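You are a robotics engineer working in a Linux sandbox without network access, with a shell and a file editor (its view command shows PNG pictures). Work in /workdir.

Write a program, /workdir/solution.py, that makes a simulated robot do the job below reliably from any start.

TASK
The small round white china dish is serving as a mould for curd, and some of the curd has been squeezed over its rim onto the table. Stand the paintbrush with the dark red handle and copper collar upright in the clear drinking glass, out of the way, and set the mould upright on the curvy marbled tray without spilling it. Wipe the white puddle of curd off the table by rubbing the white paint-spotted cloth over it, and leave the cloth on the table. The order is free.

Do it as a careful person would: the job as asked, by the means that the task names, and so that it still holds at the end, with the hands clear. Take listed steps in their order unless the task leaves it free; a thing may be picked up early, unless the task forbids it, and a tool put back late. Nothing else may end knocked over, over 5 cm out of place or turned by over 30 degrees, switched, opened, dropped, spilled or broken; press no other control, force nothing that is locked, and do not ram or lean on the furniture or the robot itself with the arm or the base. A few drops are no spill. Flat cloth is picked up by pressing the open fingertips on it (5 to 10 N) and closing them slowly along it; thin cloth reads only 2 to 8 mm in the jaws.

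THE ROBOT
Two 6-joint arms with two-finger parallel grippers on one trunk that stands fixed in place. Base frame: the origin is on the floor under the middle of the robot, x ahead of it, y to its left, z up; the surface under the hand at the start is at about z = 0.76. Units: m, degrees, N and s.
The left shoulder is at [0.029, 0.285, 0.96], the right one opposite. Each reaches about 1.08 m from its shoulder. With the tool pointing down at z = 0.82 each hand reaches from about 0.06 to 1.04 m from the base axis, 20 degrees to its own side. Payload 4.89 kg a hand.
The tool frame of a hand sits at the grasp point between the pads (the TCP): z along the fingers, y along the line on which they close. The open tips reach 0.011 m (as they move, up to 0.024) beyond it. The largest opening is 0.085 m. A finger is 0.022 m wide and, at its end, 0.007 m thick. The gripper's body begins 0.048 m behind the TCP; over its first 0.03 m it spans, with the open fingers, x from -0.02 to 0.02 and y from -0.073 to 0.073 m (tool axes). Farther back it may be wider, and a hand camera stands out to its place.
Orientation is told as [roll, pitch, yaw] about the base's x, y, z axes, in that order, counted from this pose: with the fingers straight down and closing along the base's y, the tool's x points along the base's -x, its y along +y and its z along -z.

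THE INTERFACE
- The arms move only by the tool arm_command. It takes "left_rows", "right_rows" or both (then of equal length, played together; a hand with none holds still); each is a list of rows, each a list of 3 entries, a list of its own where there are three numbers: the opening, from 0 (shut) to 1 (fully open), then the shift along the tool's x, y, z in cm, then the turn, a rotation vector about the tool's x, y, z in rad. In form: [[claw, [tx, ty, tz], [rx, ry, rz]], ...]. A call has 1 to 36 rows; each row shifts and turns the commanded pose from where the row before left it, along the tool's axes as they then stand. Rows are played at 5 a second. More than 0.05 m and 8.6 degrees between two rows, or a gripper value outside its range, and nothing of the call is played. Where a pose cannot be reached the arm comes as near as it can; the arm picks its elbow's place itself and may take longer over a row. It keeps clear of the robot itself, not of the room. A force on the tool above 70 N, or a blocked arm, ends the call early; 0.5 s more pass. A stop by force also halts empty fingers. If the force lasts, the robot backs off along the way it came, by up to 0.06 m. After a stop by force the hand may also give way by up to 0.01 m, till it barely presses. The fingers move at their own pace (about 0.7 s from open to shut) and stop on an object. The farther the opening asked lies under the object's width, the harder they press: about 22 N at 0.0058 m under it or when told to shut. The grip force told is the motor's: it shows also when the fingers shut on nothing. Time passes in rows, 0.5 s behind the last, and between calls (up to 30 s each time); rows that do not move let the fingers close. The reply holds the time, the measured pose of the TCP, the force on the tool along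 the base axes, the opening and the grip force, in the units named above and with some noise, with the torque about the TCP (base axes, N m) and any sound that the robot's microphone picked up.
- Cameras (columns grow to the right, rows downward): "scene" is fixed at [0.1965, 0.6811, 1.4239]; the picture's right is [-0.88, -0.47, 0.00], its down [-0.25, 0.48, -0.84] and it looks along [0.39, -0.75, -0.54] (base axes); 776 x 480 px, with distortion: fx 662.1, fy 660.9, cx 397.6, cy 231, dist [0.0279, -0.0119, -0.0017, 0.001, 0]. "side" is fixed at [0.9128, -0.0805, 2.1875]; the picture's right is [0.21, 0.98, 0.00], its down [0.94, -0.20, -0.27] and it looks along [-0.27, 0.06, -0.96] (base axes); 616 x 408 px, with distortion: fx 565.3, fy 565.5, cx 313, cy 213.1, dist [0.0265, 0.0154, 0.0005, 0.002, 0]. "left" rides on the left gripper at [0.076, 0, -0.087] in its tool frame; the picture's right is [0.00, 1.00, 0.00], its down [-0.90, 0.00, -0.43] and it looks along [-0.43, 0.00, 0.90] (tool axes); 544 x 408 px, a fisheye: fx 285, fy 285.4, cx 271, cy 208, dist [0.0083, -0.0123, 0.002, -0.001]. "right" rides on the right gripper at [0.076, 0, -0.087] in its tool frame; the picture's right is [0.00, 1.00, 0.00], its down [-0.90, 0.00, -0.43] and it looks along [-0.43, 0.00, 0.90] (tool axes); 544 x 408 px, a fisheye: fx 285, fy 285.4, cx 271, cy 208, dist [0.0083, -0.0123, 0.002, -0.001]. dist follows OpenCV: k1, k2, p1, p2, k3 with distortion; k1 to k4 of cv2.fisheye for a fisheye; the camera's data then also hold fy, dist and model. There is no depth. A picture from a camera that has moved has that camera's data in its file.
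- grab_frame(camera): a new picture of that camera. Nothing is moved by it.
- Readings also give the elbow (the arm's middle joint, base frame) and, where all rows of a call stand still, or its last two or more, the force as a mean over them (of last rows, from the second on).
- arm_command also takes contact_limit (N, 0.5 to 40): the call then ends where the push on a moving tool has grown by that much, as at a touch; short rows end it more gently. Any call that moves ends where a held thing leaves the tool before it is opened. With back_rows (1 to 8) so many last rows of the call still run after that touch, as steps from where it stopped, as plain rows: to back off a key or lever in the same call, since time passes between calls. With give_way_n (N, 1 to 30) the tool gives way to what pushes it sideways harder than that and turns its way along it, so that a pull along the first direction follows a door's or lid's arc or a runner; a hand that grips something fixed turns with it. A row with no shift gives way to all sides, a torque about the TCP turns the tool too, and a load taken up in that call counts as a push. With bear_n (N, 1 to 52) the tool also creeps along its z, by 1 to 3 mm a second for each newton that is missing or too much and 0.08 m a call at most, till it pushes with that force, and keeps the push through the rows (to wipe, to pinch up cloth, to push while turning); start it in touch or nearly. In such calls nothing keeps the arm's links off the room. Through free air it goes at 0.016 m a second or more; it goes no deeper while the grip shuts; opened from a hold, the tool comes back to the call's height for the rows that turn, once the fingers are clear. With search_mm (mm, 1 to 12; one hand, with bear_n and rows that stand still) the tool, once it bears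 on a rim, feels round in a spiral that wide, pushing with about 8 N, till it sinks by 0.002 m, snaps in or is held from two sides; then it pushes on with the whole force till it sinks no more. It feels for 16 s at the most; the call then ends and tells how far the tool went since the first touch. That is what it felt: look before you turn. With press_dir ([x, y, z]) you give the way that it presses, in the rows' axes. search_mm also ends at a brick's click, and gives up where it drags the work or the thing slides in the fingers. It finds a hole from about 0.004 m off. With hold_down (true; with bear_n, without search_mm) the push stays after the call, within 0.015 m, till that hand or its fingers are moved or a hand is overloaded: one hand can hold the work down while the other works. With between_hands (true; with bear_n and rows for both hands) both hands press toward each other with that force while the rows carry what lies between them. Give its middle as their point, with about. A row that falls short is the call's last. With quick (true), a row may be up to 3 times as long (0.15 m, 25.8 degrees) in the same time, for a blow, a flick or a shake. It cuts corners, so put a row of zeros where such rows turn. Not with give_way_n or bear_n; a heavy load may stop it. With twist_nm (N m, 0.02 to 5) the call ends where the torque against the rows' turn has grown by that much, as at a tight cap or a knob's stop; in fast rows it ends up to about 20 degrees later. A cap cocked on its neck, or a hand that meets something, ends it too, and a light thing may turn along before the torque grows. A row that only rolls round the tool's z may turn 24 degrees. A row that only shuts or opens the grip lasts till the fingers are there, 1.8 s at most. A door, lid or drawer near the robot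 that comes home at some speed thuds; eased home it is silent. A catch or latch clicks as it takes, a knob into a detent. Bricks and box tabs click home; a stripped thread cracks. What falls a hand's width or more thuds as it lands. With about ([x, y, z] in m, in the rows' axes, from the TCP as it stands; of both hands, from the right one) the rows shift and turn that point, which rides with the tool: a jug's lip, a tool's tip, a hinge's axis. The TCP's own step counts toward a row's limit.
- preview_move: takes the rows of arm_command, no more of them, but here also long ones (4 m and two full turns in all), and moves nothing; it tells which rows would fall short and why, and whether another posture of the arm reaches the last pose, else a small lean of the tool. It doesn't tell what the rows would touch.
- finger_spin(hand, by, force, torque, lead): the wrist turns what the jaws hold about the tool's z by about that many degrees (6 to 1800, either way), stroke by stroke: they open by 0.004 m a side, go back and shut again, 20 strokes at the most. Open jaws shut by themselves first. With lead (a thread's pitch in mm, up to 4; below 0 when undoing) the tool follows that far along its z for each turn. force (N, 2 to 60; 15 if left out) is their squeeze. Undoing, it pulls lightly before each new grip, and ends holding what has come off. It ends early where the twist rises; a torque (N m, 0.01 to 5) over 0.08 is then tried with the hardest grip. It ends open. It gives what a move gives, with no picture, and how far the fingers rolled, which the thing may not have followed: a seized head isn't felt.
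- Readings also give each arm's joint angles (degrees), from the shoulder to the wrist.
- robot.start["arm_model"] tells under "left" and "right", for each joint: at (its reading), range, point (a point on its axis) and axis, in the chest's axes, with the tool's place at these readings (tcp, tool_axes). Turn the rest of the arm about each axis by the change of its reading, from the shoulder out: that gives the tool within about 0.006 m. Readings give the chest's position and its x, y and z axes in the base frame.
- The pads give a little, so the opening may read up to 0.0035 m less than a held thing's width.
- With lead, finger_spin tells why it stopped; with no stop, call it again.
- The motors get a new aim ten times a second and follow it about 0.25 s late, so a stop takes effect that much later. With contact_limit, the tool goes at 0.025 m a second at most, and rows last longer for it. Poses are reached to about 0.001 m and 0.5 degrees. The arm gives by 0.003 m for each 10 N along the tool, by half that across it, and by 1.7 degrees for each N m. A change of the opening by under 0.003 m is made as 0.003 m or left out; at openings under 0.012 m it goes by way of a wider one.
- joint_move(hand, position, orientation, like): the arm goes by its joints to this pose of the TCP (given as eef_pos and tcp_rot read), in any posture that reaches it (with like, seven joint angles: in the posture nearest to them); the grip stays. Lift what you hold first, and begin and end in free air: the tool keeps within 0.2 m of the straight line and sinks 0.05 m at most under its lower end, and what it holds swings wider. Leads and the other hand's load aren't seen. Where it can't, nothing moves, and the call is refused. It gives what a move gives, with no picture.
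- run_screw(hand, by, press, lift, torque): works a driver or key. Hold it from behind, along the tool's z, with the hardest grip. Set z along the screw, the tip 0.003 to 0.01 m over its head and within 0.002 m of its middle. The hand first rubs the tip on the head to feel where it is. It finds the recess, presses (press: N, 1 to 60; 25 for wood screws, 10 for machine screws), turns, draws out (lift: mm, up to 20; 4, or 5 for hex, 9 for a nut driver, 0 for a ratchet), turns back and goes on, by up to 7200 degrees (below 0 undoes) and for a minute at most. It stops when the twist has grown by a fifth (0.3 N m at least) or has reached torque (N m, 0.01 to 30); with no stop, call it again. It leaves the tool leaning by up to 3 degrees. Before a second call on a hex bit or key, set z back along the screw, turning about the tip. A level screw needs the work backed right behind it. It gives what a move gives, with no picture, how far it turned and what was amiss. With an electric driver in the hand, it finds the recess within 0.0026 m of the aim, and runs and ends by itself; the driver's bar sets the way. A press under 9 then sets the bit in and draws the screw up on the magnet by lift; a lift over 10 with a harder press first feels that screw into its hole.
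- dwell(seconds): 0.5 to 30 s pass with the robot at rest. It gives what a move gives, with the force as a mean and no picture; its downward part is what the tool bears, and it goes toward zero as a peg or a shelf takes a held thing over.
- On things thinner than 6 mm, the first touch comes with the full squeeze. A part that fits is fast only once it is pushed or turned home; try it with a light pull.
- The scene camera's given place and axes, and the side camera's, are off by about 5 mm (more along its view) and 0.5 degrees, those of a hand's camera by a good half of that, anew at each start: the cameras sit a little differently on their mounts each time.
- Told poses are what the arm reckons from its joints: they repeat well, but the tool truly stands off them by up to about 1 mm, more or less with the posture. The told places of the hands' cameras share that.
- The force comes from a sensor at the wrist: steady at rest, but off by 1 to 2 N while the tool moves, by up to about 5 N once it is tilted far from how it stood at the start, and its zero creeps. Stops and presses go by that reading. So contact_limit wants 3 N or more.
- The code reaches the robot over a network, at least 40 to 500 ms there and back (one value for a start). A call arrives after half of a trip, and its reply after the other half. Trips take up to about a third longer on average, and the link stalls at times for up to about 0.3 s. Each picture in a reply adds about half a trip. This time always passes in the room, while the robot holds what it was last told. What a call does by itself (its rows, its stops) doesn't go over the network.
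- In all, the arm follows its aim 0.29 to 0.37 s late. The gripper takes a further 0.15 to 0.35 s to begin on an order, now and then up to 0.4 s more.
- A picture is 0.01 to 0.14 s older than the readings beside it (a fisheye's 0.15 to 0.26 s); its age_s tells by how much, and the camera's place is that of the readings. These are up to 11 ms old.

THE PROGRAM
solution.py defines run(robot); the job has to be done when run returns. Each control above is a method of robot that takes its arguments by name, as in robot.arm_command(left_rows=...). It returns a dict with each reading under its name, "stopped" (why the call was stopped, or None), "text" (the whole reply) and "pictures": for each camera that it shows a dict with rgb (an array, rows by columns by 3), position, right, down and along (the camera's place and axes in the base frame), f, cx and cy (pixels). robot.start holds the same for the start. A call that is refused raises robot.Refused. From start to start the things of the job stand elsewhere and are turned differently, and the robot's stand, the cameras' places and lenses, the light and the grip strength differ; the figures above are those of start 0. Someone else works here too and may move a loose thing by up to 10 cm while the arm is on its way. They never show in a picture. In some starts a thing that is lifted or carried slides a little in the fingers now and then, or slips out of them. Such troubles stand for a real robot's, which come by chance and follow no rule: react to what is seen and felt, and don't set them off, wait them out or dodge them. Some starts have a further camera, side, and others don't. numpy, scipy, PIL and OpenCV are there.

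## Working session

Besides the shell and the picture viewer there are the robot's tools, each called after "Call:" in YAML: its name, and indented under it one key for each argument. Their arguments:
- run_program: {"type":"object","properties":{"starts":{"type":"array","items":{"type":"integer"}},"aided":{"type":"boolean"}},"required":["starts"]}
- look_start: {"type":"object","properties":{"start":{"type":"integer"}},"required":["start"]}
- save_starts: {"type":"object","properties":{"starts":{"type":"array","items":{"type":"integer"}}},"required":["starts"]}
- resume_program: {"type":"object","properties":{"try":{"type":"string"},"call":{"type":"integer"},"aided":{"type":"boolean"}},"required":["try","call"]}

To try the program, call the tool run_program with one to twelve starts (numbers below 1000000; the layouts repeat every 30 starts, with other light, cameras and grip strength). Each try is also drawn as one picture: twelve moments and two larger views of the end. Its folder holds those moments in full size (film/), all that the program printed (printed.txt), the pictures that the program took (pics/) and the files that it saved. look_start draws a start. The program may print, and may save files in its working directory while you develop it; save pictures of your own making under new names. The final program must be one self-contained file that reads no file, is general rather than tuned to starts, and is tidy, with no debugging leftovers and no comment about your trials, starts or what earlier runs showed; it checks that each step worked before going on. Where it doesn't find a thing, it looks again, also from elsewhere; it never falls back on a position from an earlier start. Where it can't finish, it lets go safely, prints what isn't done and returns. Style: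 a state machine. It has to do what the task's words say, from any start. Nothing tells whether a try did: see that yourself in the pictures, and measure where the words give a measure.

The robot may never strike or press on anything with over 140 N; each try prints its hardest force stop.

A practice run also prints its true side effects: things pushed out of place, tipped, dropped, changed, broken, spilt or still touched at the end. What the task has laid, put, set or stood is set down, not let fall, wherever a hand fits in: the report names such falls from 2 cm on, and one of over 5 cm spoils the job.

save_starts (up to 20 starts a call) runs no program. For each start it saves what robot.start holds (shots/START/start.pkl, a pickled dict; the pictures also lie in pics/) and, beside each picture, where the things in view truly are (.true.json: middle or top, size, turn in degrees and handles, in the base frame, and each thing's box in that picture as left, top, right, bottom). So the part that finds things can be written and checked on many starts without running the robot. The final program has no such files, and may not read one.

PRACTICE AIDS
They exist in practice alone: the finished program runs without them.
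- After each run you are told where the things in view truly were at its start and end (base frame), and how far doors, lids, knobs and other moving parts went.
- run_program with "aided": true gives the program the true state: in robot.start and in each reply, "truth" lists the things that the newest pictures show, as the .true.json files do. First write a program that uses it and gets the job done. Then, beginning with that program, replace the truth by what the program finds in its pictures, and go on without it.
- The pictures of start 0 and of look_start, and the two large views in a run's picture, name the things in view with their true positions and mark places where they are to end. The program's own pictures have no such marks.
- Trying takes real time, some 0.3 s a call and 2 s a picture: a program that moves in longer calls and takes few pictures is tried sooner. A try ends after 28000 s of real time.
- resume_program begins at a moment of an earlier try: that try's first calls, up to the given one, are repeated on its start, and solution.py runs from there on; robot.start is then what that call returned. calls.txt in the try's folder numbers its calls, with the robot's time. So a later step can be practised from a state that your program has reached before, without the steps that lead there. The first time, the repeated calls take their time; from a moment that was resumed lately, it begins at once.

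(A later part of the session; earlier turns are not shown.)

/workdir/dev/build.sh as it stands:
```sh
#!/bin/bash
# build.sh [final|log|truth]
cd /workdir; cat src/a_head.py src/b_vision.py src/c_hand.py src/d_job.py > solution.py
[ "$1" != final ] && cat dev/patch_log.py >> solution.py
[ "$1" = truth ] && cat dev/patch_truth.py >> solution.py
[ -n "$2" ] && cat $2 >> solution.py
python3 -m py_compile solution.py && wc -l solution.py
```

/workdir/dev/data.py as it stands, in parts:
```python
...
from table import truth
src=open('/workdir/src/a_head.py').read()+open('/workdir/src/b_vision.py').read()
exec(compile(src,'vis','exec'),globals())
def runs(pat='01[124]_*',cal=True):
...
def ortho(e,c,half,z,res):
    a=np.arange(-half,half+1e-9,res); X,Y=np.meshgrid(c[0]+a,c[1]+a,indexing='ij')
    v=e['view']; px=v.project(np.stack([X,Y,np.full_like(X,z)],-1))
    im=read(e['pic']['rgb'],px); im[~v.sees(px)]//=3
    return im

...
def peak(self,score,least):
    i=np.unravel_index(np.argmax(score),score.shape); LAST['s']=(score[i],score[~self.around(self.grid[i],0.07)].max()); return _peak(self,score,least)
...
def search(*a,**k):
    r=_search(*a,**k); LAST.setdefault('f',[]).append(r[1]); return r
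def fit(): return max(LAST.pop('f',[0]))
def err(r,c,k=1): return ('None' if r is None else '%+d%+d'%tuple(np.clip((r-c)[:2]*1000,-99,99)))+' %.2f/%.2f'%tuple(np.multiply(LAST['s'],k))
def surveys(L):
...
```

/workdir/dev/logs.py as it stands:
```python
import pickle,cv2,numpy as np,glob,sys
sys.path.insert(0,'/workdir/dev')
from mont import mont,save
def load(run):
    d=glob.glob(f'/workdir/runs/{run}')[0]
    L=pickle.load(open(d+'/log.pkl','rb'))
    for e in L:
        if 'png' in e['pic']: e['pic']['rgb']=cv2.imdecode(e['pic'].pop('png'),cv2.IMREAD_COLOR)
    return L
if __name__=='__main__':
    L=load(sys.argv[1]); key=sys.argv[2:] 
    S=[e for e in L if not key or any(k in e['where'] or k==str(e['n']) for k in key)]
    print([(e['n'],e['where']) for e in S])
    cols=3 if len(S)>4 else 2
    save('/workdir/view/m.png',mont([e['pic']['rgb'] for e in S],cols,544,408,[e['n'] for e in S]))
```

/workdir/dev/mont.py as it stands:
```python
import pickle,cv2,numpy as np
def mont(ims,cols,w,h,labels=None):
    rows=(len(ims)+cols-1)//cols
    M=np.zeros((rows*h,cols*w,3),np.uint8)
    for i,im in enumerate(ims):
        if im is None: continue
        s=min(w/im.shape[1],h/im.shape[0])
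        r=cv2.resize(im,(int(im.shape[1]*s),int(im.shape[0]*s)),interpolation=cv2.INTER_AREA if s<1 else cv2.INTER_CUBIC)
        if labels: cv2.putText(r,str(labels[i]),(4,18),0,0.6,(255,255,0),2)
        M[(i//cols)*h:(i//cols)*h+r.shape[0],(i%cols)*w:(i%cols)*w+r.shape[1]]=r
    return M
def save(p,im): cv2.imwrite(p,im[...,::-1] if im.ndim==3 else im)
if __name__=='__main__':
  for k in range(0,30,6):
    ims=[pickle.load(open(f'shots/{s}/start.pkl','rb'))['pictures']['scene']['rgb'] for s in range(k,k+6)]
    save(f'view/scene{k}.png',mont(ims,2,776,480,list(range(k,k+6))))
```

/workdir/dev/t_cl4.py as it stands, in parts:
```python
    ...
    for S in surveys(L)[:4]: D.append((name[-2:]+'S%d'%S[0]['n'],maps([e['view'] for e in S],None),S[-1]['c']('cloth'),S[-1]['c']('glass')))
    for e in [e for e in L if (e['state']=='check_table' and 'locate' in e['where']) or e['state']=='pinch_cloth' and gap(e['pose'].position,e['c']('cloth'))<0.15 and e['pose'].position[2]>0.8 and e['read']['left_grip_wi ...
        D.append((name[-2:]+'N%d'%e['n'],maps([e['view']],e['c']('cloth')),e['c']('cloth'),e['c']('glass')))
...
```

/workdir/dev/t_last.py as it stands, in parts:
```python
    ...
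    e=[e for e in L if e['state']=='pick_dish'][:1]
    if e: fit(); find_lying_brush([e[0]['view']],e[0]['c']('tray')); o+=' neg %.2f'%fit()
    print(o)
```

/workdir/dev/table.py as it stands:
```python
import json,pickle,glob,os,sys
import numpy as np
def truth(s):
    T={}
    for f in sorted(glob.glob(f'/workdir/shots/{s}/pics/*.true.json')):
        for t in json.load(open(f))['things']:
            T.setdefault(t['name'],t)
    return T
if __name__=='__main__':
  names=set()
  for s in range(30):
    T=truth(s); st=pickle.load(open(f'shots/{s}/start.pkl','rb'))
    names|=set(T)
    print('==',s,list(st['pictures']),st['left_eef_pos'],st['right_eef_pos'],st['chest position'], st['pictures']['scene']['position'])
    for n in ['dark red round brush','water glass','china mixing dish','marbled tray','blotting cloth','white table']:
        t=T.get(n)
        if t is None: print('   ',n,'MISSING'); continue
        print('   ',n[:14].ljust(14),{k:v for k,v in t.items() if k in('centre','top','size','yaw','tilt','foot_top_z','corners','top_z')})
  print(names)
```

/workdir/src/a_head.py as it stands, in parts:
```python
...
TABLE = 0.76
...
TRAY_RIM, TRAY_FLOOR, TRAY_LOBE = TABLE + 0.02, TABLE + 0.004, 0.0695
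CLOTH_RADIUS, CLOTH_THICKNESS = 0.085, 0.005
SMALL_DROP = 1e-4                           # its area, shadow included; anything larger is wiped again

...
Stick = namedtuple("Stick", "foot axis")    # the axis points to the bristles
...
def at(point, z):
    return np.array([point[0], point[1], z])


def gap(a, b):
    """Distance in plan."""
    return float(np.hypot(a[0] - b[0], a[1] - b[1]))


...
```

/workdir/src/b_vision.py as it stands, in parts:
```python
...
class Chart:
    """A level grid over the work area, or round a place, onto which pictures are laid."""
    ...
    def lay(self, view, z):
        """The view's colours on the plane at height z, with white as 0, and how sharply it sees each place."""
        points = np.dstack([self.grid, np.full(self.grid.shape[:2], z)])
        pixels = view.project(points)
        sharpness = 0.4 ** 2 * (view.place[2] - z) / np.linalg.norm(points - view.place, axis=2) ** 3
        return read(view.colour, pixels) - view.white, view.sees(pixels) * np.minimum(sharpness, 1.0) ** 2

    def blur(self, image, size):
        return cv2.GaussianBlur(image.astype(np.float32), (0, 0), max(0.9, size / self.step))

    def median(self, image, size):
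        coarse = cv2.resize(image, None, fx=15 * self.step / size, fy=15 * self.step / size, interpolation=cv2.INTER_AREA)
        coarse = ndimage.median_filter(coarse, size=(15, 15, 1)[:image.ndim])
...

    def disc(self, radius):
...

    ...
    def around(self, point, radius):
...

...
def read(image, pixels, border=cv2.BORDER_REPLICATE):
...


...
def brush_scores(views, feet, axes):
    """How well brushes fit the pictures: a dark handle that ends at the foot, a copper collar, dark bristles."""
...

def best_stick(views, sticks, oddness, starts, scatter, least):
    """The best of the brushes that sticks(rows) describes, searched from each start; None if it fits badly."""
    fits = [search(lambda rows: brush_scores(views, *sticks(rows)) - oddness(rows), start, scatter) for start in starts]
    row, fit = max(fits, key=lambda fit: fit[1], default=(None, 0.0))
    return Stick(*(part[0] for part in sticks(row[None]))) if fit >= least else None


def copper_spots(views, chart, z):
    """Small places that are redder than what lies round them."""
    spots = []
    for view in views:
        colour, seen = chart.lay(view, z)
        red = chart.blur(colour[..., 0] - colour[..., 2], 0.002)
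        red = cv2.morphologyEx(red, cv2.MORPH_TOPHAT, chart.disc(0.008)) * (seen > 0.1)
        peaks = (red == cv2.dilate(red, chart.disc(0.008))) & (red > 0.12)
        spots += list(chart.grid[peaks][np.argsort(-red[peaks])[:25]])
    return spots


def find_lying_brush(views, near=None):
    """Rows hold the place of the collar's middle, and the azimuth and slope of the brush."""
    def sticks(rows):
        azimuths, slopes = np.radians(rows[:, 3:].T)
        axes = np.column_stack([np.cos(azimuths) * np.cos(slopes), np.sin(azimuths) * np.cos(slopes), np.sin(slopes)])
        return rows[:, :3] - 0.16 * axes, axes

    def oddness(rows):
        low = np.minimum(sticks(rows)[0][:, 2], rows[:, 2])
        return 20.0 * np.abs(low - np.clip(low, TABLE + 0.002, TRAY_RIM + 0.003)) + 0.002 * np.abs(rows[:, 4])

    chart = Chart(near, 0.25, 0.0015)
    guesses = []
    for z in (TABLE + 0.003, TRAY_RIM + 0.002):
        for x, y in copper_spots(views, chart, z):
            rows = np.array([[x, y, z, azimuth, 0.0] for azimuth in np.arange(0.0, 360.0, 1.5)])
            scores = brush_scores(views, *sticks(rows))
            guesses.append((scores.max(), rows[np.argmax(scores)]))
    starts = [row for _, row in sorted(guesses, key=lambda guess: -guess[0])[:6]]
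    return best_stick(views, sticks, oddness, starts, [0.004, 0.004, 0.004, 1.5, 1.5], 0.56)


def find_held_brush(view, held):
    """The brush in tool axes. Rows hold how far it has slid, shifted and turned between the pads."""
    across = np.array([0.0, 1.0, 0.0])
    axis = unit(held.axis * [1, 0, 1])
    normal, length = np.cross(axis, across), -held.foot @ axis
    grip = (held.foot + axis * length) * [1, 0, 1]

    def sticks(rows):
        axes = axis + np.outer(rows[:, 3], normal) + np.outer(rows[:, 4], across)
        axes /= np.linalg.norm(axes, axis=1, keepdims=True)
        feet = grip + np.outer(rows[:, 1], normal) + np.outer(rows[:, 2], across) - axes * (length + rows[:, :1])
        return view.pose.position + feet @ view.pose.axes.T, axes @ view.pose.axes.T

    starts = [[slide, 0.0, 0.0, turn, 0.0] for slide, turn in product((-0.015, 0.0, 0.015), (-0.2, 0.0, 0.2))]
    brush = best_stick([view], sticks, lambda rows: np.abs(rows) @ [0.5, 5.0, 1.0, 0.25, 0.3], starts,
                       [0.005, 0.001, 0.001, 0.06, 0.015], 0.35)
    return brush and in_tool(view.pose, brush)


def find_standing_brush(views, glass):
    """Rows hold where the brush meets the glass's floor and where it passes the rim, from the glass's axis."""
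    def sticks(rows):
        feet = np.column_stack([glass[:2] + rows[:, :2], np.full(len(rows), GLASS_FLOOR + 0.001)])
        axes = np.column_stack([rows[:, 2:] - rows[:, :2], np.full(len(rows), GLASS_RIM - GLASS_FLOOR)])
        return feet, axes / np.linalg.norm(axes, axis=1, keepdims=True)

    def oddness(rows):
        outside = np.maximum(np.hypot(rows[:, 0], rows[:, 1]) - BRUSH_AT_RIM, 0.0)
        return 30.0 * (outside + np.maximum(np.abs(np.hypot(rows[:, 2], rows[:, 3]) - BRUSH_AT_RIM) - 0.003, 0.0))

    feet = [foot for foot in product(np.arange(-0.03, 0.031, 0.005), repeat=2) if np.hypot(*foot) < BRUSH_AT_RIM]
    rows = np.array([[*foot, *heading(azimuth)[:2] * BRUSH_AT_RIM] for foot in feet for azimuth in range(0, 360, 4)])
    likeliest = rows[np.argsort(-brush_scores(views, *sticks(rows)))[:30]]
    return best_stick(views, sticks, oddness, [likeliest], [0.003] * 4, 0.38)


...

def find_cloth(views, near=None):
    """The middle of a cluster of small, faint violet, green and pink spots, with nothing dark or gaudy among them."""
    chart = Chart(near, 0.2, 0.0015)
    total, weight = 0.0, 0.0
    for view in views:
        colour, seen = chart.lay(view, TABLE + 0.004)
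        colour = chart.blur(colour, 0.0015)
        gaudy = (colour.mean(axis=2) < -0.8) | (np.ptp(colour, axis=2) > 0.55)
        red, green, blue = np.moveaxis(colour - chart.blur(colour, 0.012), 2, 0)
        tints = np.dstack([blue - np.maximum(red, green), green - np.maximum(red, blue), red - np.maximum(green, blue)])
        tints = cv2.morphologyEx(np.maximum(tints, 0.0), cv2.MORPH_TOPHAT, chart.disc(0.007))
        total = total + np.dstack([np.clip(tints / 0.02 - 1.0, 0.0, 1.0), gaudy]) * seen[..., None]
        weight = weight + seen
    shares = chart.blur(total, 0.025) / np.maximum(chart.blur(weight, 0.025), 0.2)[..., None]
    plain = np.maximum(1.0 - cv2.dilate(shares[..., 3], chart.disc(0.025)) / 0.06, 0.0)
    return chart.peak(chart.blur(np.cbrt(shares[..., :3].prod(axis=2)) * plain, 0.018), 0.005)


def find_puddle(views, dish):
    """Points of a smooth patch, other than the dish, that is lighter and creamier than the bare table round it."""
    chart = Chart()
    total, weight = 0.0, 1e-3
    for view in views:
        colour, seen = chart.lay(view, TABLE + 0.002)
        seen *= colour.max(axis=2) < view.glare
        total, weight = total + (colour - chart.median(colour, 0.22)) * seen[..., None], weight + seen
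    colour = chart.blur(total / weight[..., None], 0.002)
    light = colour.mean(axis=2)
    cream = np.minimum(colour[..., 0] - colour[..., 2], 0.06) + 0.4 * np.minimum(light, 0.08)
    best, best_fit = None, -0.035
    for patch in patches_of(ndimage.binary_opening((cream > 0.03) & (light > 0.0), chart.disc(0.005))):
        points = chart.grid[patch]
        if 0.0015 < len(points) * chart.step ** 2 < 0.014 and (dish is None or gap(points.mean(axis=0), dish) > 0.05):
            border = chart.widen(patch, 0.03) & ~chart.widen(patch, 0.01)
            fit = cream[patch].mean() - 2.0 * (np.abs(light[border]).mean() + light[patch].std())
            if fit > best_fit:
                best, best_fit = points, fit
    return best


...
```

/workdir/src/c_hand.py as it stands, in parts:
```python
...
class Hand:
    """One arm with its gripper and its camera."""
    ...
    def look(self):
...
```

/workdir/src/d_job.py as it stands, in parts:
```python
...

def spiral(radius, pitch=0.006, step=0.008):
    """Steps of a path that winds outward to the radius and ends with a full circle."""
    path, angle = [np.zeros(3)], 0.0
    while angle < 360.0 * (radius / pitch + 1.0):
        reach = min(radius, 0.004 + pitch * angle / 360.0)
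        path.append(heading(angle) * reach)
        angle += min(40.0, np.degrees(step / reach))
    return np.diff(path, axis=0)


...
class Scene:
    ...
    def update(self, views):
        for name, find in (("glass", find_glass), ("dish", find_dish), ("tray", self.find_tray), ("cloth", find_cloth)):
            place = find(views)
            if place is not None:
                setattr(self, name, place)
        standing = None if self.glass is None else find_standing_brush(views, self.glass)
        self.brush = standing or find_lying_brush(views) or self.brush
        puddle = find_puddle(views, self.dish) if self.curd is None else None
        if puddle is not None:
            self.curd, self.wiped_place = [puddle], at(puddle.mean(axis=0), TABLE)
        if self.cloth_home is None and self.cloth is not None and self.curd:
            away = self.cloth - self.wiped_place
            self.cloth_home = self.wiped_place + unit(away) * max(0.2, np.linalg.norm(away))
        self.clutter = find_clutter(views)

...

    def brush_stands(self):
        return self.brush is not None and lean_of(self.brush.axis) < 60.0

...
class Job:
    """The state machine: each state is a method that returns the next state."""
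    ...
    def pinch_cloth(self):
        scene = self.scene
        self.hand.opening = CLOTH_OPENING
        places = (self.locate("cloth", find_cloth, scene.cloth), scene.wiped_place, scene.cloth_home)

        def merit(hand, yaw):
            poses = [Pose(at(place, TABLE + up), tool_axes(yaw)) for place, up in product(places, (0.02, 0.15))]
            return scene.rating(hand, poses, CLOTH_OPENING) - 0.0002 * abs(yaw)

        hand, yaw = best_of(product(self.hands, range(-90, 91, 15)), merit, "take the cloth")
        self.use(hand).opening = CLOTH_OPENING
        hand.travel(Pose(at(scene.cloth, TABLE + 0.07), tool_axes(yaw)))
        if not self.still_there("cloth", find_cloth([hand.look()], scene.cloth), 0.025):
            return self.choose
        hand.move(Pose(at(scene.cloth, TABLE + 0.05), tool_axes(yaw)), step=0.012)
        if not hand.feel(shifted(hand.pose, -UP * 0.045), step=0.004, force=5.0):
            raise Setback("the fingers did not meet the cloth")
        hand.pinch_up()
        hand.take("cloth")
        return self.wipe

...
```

View /workdir/view/m.png

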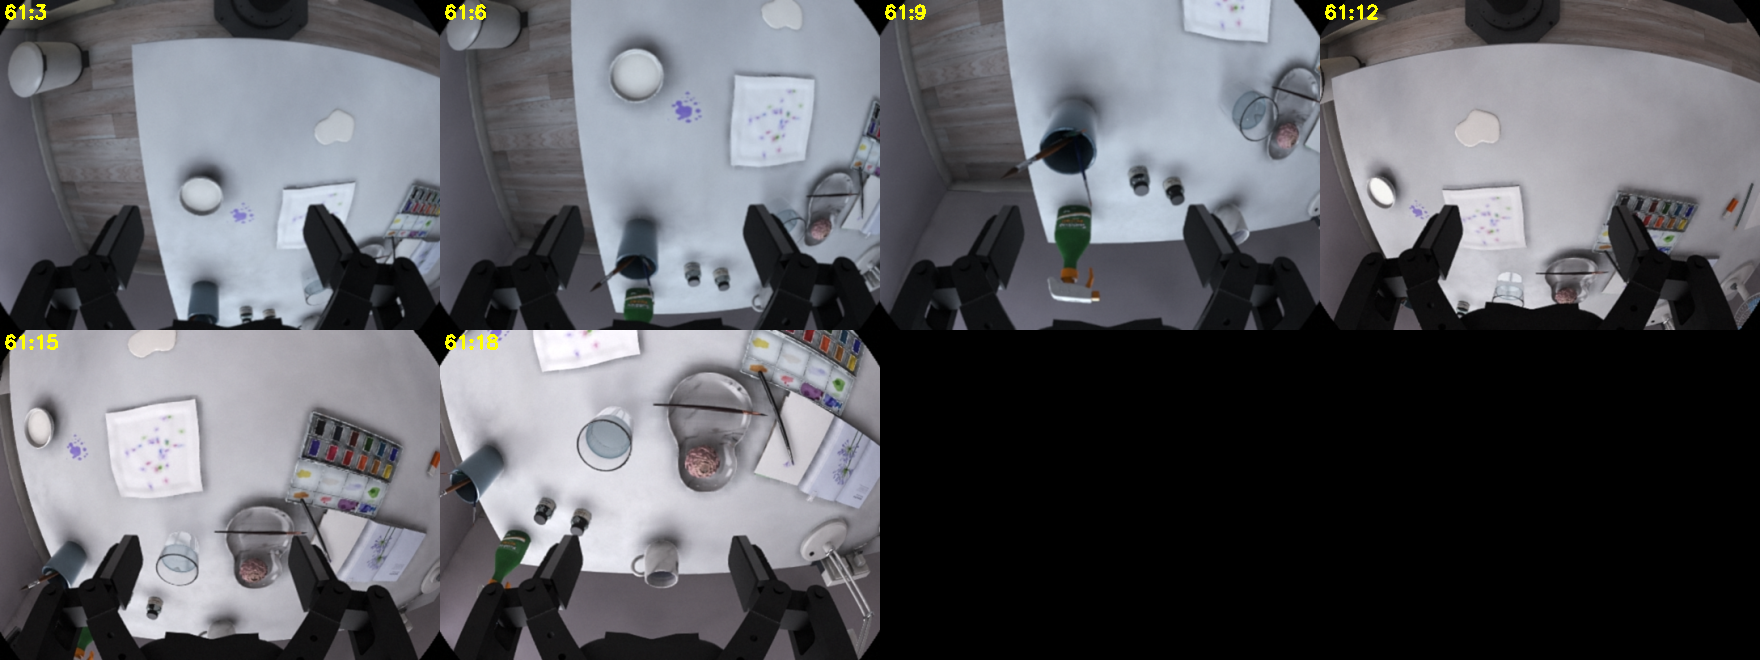

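```bash
cd /workdir && python3 - <<'E'
s=open('src/b_vision.py').read()
def rep(a,b):
    global s
    assert s.count(a)==1,(s.count(a),a)
    s=s.replace(a,b)
rep('''def best_stick(views, sticks, oddness, starts, scatter, least):
    """The best of the brushes that sticks(rows) describes, searched from each start; None if it fits badly."""
    fits = [search(lambda rows: brush_scores(views, *sticks(rows)) - oddness(rows), start, scatter) for start in starts]
''','''def best_stick(sticks, oddness, starts, scatter, least):
    """The best of the brushes that sticks(rows) describes, from each start (views, rows); None if it fits badly."""
    fits = [search(lambda rows: brush_scores(views, *sticks(rows)) - oddness(rows), start, scatter)
            for views, start in starts]
''')
a=s.index('def copper_spots'); b=s.index('def find_lying_brush')
s=s[:a]+'''def copper_spots(view, chart, z):
    """Small places that are redder than what lies round them."""
    colour, seen = chart.lay(view, z)
    red = chart.blur(colour[..., 0] - colour[..., 2], 0.002)
    red = cv2.morphologyEx(red, cv2.MORPH_TOPHAT, chart.disc(0.008)) * (seen > 0.1)
    peaks = (red == cv2.dilate(red, chart.disc(0.008))) & (red > 0.12)
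    return chart.grid[peaks][np.argsort(-red[peaks])[:25]]


'''+s[b:]
rep('''    for z in (TABLE + 0.003, TRAY_RIM + 0.002):
        for x, y in copper_spots(views, chart, z):
            rows = np.array([[x, y, z, azimuth, 0.0] for azimuth in np.arange(0.0, 360.0, 1.5)])
            scores = brush_scores(views, *sticks(rows))
            guesses.append((scores.max(), rows[np.argmax(scores)]))
    starts = [row for _, row in sorted(guesses, key=lambda guess: -guess[0])[:6]]
    return best_stick(views, sticks, oddness, starts, [0.004, 0.004, 0.004, 1.5, 1.5], 0.56)
''','''    for view, z in product(views, (TABLE + 0.003, TRAY_RIM + 0.002)):
        for x, y in copper_spots(view, chart, z):
            rows = np.array([[x, y, z, azimuth, 0.0] for azimuth in np.arange(0.0, 360.0, 1.5)])
            scores = brush_scores([view], *sticks(rows))
            guesses.append((scores.max(), [view], rows[np.argmax(scores)]))
    starts = [guess[1:] for guess in sorted(guesses, key=lambda guess: -guess[0])[:4 + 2 * len(views)]]
    return best_stick(sticks, oddness, starts, [0.004, 0.004, 0.004, 1.5, 1.5], 0.6)
''')
rep('''    starts = [[slide, 0.0, 0.0, turn, 0.0] for slide, turn in product((-0.015, 0.0, 0.015), (-0.2, 0.0, 0.2))]
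    brush = best_stick([view], sticks, lambda''','''    starts = [([view], [slide, 0, 0, turn, 0]) for slide, turn in product((-0.015, 0.0, 0.015), (-0.2, 0.0, 0.2))]
    brush = best_stick(sticks, lambda''')
rep("return best_stick(views, sticks, oddness, [likeliest], [0.003] * 4, 0.38)","return best_stick(sticks, oddness, [(views, likeliest)], [0.003] * 4, 0.38)")
a=s.index('def find_cloth'); b=s.index('def find_puddle')
s=s[:a]+'''def find_cloth(views, near=None, glass=None):
    """The middle of a cluster of small, faint violet, green and pink spots with no gaudy paint among them.

    Dark places rule a cluster out as well, except near a known place, where they may be the cloth's folds.
    """
    chart = Chart(near, 0.2, 0.0015)
    total, weight = 0.0, 0.0
    for view in views:
        colour, seen = chart.lay(view, TABLE + 0.004)
        colour = chart.blur(colour, 0.0015)
        foreign = (np.ptp(colour, axis=2) > 0.5) | (colour.mean(axis=2) < -0.8) & (near is None)
        red, green, blue = np.moveaxis(colour - chart.blur(colour, 0.012), 2, 0)
        tints = np.dstack([blue - np.maximum(red, green), green - np.maximum(red, blue), red - np.maximum(green, blue)])
        tints = cv2.morphologyEx(np.maximum(tints, 0.0), cv2.MORPH_TOPHAT, chart.disc(0.007))
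        total = total + np.dstack([np.clip(tints / 0.02 - 1.0, 0.0, 1.0), foreign]) * seen[..., None]
        weight = weight + seen
    shares = chart.blur(total, 0.025) / np.maximum(chart.blur(weight, 0.025), 0.2)[..., None]
    scores = np.cbrt(shares[..., :3].prod(axis=2))
    scores *= np.maximum(1.0 - cv2.dilate(shares[..., 3], chart.disc(0.025)) / 0.06, 0.0)
    if near is not None:
        scores *= chart.around(near, 0.13)
    if glass is not None:
        scores *= ~chart.around(glass, 0.1)
    return chart.peak(chart.blur(scores, 0.018), 0.006)


'''+s[b:]
open('src/b_vision.py','w').write(s)
E
cat > dev/t_cloth.py <<'E'
import sys,time; sys.path.insert(0,'dev')
from data import *
for name,L in runs():
    o=name[-2:]
    for S in surveys(L)[:3]:
        V=[e['view'] for e in S]; c=S[-1]['c']; r=find_cloth(V,None,c('glass')); o+=' S '+err(r,c('cloth'),1000).replace('.00','')
        if S[0]['n']>100: o+=' Sn '+err(find_cloth(V,c('cloth'),c('glass')),c('cloth'),1000)
        else: fit(); b=find_lying_brush(V); o+=' B %s %.2f'%(b and int(1000*gap(b.foot+b.axis*0.0885,c('brush'))),fit())
        if S[0]['n']>100: fit(); b=find_lying_brush(V); o+=' neg %.2f'%fit(); b=find_standing_brush(V,c('glass')); o+=' st %.2f'%fit()
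    for e in [e for e in L if (e['state']=='check_table' and 'locate' in e['where'])][:3]+[e for e in L if e['state']=='wipe'][:1]:
        o+=' N '+err(find_cloth([e['view']],e['c']('cloth'),e['c']('glass')),e['c']('cloth'),1000)
    import re; print(re.sub(r'(\d+)\.\d\d/(\d+)\.\d\d',r'\1/\2',o))
E
time python3 dev/t_cloth.py
```

```text
31 S +11+7 31/10 B 1 0.83
34 S +9+10 27/7 B 1 0.76 N +5+0 37/12
30 S +3+10 35/11 B 1 0.81 N -1+10 32/10
32 S -3+13 37/14 B 0 0.80 N +1+2 38/11
33 S +3+10 35/11 B 1 0.83 N +16+7 35/10
35 S +9+9 33/11 B 2 0.79 N +13+4 36/12
36 S -2+13 39/14 B 0 0.82 N +2+1 44/15
37 S +6+12 22/7 B 12 0.75 N +7+7 35/8
38 S +8+7 17/7 B 1 0.79 N -1+1 31/12
39 S +1+12 18/5 B 1 0.75 N +2+8 34/8
40 S +10+7 31/11 B 6 0.78 N -4+5 32/9
41 S +12+6 33/12 B 3 0.84 N -1+4 41/12
42 S +0+13 14/4 B 1 0.73
43 S +19+4 8/2 B 2 0.73 N +5-3 23/7
60 S +0+8 29/8 B 1 0.77 S None 1/1 Sn +1+0 14/6 neg 0.78 st 0.63 S None 2/1 Sn -3+7 21/7 neg 0.77 st 0.65 N -3+13 22/7 N -1+26 23/7 N +7-4 21/8
61 S +6+7 32/9 B 1 0.79 S +9+7 34/11 B 0 0.79 N -6-10 29/8
62 S +9+9 27/10 B 1 0.73 S +14+9 31/9 B 1 0.74 N -1-7 36/11
63 S +6+9 34/9 B 0 0.74 S None 2/1 Sn +0+1 18/5 neg 0.80 st 0.67 S None 1/1 Sn -7+2 17/5 neg 0.64 st 0.68 N -7-6 20/6 N +1+0 17/3 N -6-18 27/4
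64 S +1+9 38/13 B 3 0.80 N -7-7 22/6 N -18-13 31/8
65 S +3+9 37/12 B 2 0.80 S None 3/2 Sn +5+5 34/10 neg 0.80 st 0.72 S None 2/1 Sn +13+1 37/14 neg 0.77 st 0.71 N +2+4 42/17 N +17+5 48/16 N -1-9 39/14
real	1m24.674s
user	1m27.114s
sys	0m2.620s
```

```bash
cd /workdir && cat > dev/t_smear.py <<'E'
import sys,time; sys.path.insert(0,'dev')
from data import *
ims=[];lab=[]
for name,L in runs(sys.argv[1]):
    import re
    tr=open('/workdir/runs/'+name+'/trace.txt').read(); m=re.search(r'SEE puddle \d+ \[(.*?)\]',tr); v=re.search(r'variant (\d)',tr)
    if not m: continue
    p=at([float(x) for x in m.group(1).split()],TABLE)
    first=min([e['n'] for e in L if e['state']=='check_table'],default=None)
    if first is None: continue
    W=[e for e in L if e['state']=='check_table' and 'locate' not in e['where']]
    if not W or '-s' in sys.argv and any(e['state']=='survey' and first<e['n']<W[0]['n'] for e in L): W=[e for e in L if e['n']>first and e['state']=='survey' and e['cam']=='left'][:1]
    for e in W[-1:] if '-l' in sys.argv else W:
        im=ortho(e,p,0.17,TABLE+0.001,0.001); im=np.uint8(np.clip((im-np.median(im)*0.55)*2.0,0,255))
        ims.append(im); lab.append(name.split('start')[1]+(' v'+v.group(1) if v else '')+' %d'%e['n'])
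save('view/m.png',mont(ims,4 if len(ims)<9 else 6,300,300,lab))
E
python3 dev/t_smear.py '014*' -s
```

```text
(no output)
```

View /workdir/view/m.png

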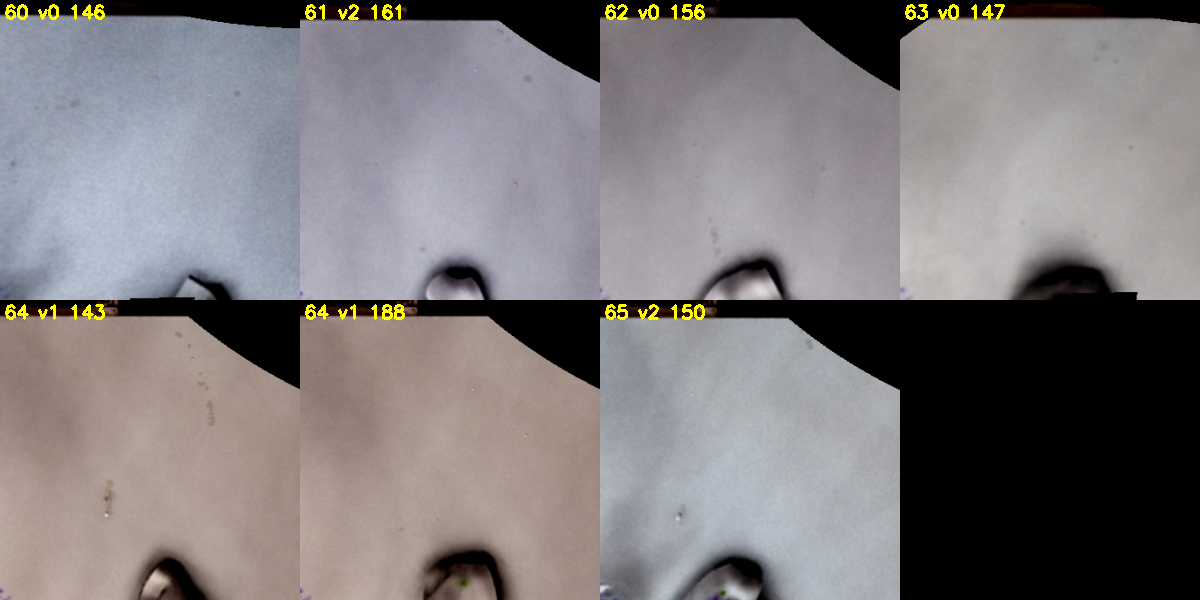

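```bash
cd /workdir && python3 - <<'E'
s=open('src/d_job.py').read()
def rep(a,b,n=1):
    global s
    assert s.count(a)==n,(s.count(a),a)
    s=s.replace(a,b)
rep('''        for name, find in (("glass", find_glass), ("dish", find_dish), ("tray", self.find_tray), ("cloth", find_cloth)):
            place = find(views)
''','''        finders = {"glass": find_glass, "dish": find_dish, "tray": self.find_tray, "cloth": self.find_cloth}
        for name, find in finders.items():
            place = find(views)
''')
rep('''    def brush_stands(self):''','''    def find_cloth(self, views, near=None):
        """Without a place to look, it is sought wherever it may have been left, and then everywhere."""
        known = [place for place in (self.cloth, self.cloth_home, self.wiped_place) if place is not None]
        finds = (find_cloth(views, place, self.glass) for place in (known + [None] if near is None else [near]))
        return next((cloth for cloth in finds if cloth is not None), None)

    def brush_stands(self):''')
rep('self.locate("cloth", find_cloth,','self.locate("cloth", scene.find_cloth,',2)
rep('find_cloth([hand.look()], scene.cloth), 0.025)','scene.find_cloth([hand.look()], scene.cloth), 0.03)')
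rep("pitch=0.006, step=0.008","pitch=0.005, step=0.008")
open('src/d_job.py','w').write(s)
s=open('src/a_head.py').read()
rep("SMALL_DROP = 1e-4   ","SMALL_DROP = 1.3e-4 ")
open('src/a_head.py','w').write(s)
E
cat > dev/trouble.py <<'E'
# deliberate troubles, by the left hand's start place
import os
SC=[None]
_play=Hand.play
def play(self,rows,**o):
    sc=SC[0]
    if sc and sc[0]=='drop' and self.load==sc[1] and len(rows)>3 and not o.get('contact_limit'):
        sc[2]-=1
        if sc[2]==0:
            k=min(36,int(len(rows)*sc[3])); _play(self,rows[:k],**o); z=[0,0,0]
            self.robot.arm_command(**{self.side+'_rows':[[0.3 if sc[1]!='dish' else 0.2,z,z]]*4})
            if sc[1]=='dish': self.robot.arm_command(**{self.side+'_rows':[[0.2,[0,0,-0.5],z]]})
            return _play(self,[[0,z,z]]*5)
    return _play(self,rows,**o)
Hand.play=play
_locate=Job.locate
def locate(self,name,find,near,*a):
    r=_locate(self,name,find,near,*a); sc=SC[0]
    if sc and sc[0]=='move' and name in sc[1]:
        d=np.array(sc[1].pop(name)+[0]); r=Stick(r.foot+d,r.axis) if name=='brush' else r+d; setattr(self.scene,name,r)
    return r
Job.locate=locate
_carry=Job.carry_brush
def carry_brush(self):
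    sc=SC[0]
    if sc and sc[0]=='move' and 'glass' in sc[1]: self.scene.glass=self.scene.glass+(sc[1].pop('glass')+[0])
    return _carry(self)
Job.carry_brush=carry_brush
_stance=Job.best_stance
def best_stance(self):
    st=_stance(self); sc=SC[0]
    if sc and sc[0]=='lean' and sc[1]: side=sc[1].pop(); return st._replace(side=side,lean=-7,at_rim=0.0)
    return st
Job.best_stance=best_stance
_run=run
_init=Job.__init__
def init(self,robot):
    _init(self,robot); self.done|=SKIP
Job.__init__=init
def run(robot):
    import glob
    key=round(robot.start['left_eef_pos'][0]*1e4)+round(robot.start['right_eef_pos'][1]*1e4)
    t={x['name']:x for x in robot.start.get('truth',[])}
    SC[0]=SCEN[key%len(SCEN)]; print('scenario',SC[0]); _run(robot)
E
cat > dev/sc1.py <<'E'
SKIP={'puddle'}
SCEN=[['drop','brush',1,0.9],['drop','brush',3,0.6],['drop','brush',4,0.7],['drop','brush',5,0.5],['drop','dish',2,0.7],['drop','dish',3,0.3],
 ['lean',[0,90,180]],['lean',[-90,45]],['move',{'brush':[-0.07,-0.06],'glass':[0.07,0.07],'dish':[0.06,-0.07],'tray':[0.03,-0.09]}],['move',{'brush':[0.02,0.09],'glass':[-0.09,0.02],'dish':[-0.03,0.02],'tray':[-0.09,0.02]}]]
E
cat dev/trouble.py dev/sc1.py > /tmp/p.py; dev/build.sh log /tmp/p.py; python3 - <<'E'
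import pickle
for n in range(30):
    s=pickle.load(open(f'/workdir/shots/{n}/start.pkl','rb')); print(n,s['left_eef_pos'][:2],s['right_eef_pos'][:2],(round(s['left_eef_pos'][0]*1e4)+round(s['right_eef_pos'][1]*1e4))%10,end=' | ')
E
head -c 600 runs/014_start61/calls.txt; head -3 runs/014_start61/trace.txt | cut -c1-150
```

```text
1366 solution.py
0 [0.5332, 0.174] [0.5997, -0.2683] 9 | 1 [0.5202, 0.2087] [0.5255, -0.1949] 3 | 2 [0.5867, 0.2277] [0.5667, -0.2627] 0 | 3 [0.6092, 0.2794] [0.5039, -0.2461] 1 | 4 [0.5304, 0.1796] [0.5212, -0.2055] 9 | 5 [0.5242, 0.1993] [0.5705, -0.2546] 6 | 6 [0.5437, 0.1376] [0.5912, -0.2517] 0 | 7 [0.5269, 0.192] [0.59, -0.2633] 6 | 8 [0.5348, 0.1666] [0.6471, -0.3439] 9 | 9 [0.4671, 0.0818] [0.5849, -0.3336] 5 | 10 [0.5155, 0.2201] [0.5719, -0.2149] 6 | 11 [0.528, 0.188] [0.5203, -0.2086] 4 | 12 [0.5356, 0.1642] [0.6091, -0.302] 6 | 13 [0.5348, 0.168] [0.5277, -0.1874] 4 | 14 [0.5424, 0.2937] [0.6533, -0.2652] 2 | 15 [0.5575, 0.2634] [0.5287, -0.1862] 3 | 16 [0.5228, 0.2027] [0.5727, -0.3401] 7 | 17 [0.5239, 0.2005] [0.5864, -0.1785] 4 | 18 [0.4678, 0.0771] [0.4734, -0.3007] 1 | 19 [0.6574, 0.358] [0.5404, -0.1503] 1 | 20 [0.5861, 0.294] [0.5441, -0.2659] 2 | 21 [0.5306, 0.1794] [0.5083, -0.2367] 9 | 22 [0.5298, 0.1843] [0.4965, -0.2598] 0 | 23 [0.5348, 0.1669] [0.4686, -0.3076] 2 | 24 [0.5693, 0.3215] [0.5007, -0.2521] 2 | 25 [0.5083, 0.2359] [0.6701, -0.2724] 9 | 26 [0.6514, 0.3216] [0.5933, -0.2939] 5 | 27 [0.5259, 0.1942] [0.5155, -0.2192] 7 | 28 [0.5089, 0.2347] [0.5844, -0.2964] 5 | 29 [0.5124, 0.2274] [0.5307, -0.1807] 7 | 1 2.3 s arm_command
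2 3.4 s arm_command
3 3.5 s grab_frame
4 6.1 s arm_command
5 7.2 s arm_command
6 7.3 s grab_frame
7 9.7 s arm_command
8 10.8 s arm_command
9 10.9 s grab_frame
10 14.4 s arm_command
11 15.5 s arm_command
12 15.6 s grab_frame
13 18.2 s arm_command
14 19.3 s arm_command
15 19.4 s grab_frame
16 21.8 s arm_command
17 22.9 s arm_command
18 23.0 s grab_frame
19 37.6 s arm_command
20 38.8 s arm_command
21 38.9 s grab_frame
22 41.5 s arm_command
23 42.6 s arm_command
24 42.7 s grab_frame
25 45.1 s arm_command
26 46.2 s arm_command
27 46.3 s grab_frame
28 49.8 s arm_command
29 50.9 s1 survey/scan/travel/move r n8  t2 [0.4001, -0.2001, 1.0693] [0.0, -0.1, -0.1] F[-0.2, 0.2, -0.5] w0.0851 g0 q[14, -14, 0, 113, 99, 90, 14]  | br[0.79
2 survey/scan/look r n2  t3 [0.4004, -0.2001, 1.0697] [-0.1, 0.0, -0.1] F[0.3, 0.1, -0.2] w0.0851 g0 q[14, -14, 0, 113, 99, 90, 14]  | br[0.796,0.212,
3 survey/scan/look LOOK right | br[0.796,0.212,0.782]90 gl[0.835,0.055,0.806]0 di[0.563,-0.237,0.773]0 tr[0.851,0.216,0.77]0 cl[0.638,0.013,0.763]
```

```bash
cd /workdir && python3 -c "
import json
for f in ('runs/014_start61/pics/000_left.json','shots/1/pics/000_left.json','runs/014_start63/pics/000_left.json','shots/3/pics/000_left.json'): print(json.load(open(f))['position'])"
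python3 - <<'E'
import pickle
P=[pickle.load(open(f'/workdir/shots/{n}/start.pkl','rb')) for n in range(30)]
tab=[s['left_eef_pos']+s['right_eef_pos'] for s in P]
s=open('/workdir/dev/trouble.py').read()
a=s.index("    import glob\n"); b=s.index("    SC[0]=SCEN")
s=s[:a]+"    key=int(np.argmin(np.linalg.norm(np.array(%s)-(robot.start['left_eef_pos']+robot.start['right_eef_pos']),axis=1)))\n"%tab+s[b:]
open('/workdir/dev/trouble.py','w').write(s)
E
cat dev/trouble.py dev/sc1.py > /tmp/p.py; dev/build.sh log /tmp/p.py
```

```text
[0.5548, 0.3698, 1.1914]
[0.4439, 0.2097, 1.1557]
[0.4968, 0.2354, 1.1822]
[0.5327, 0.2807, 1.2073]
1364 solution.py
```

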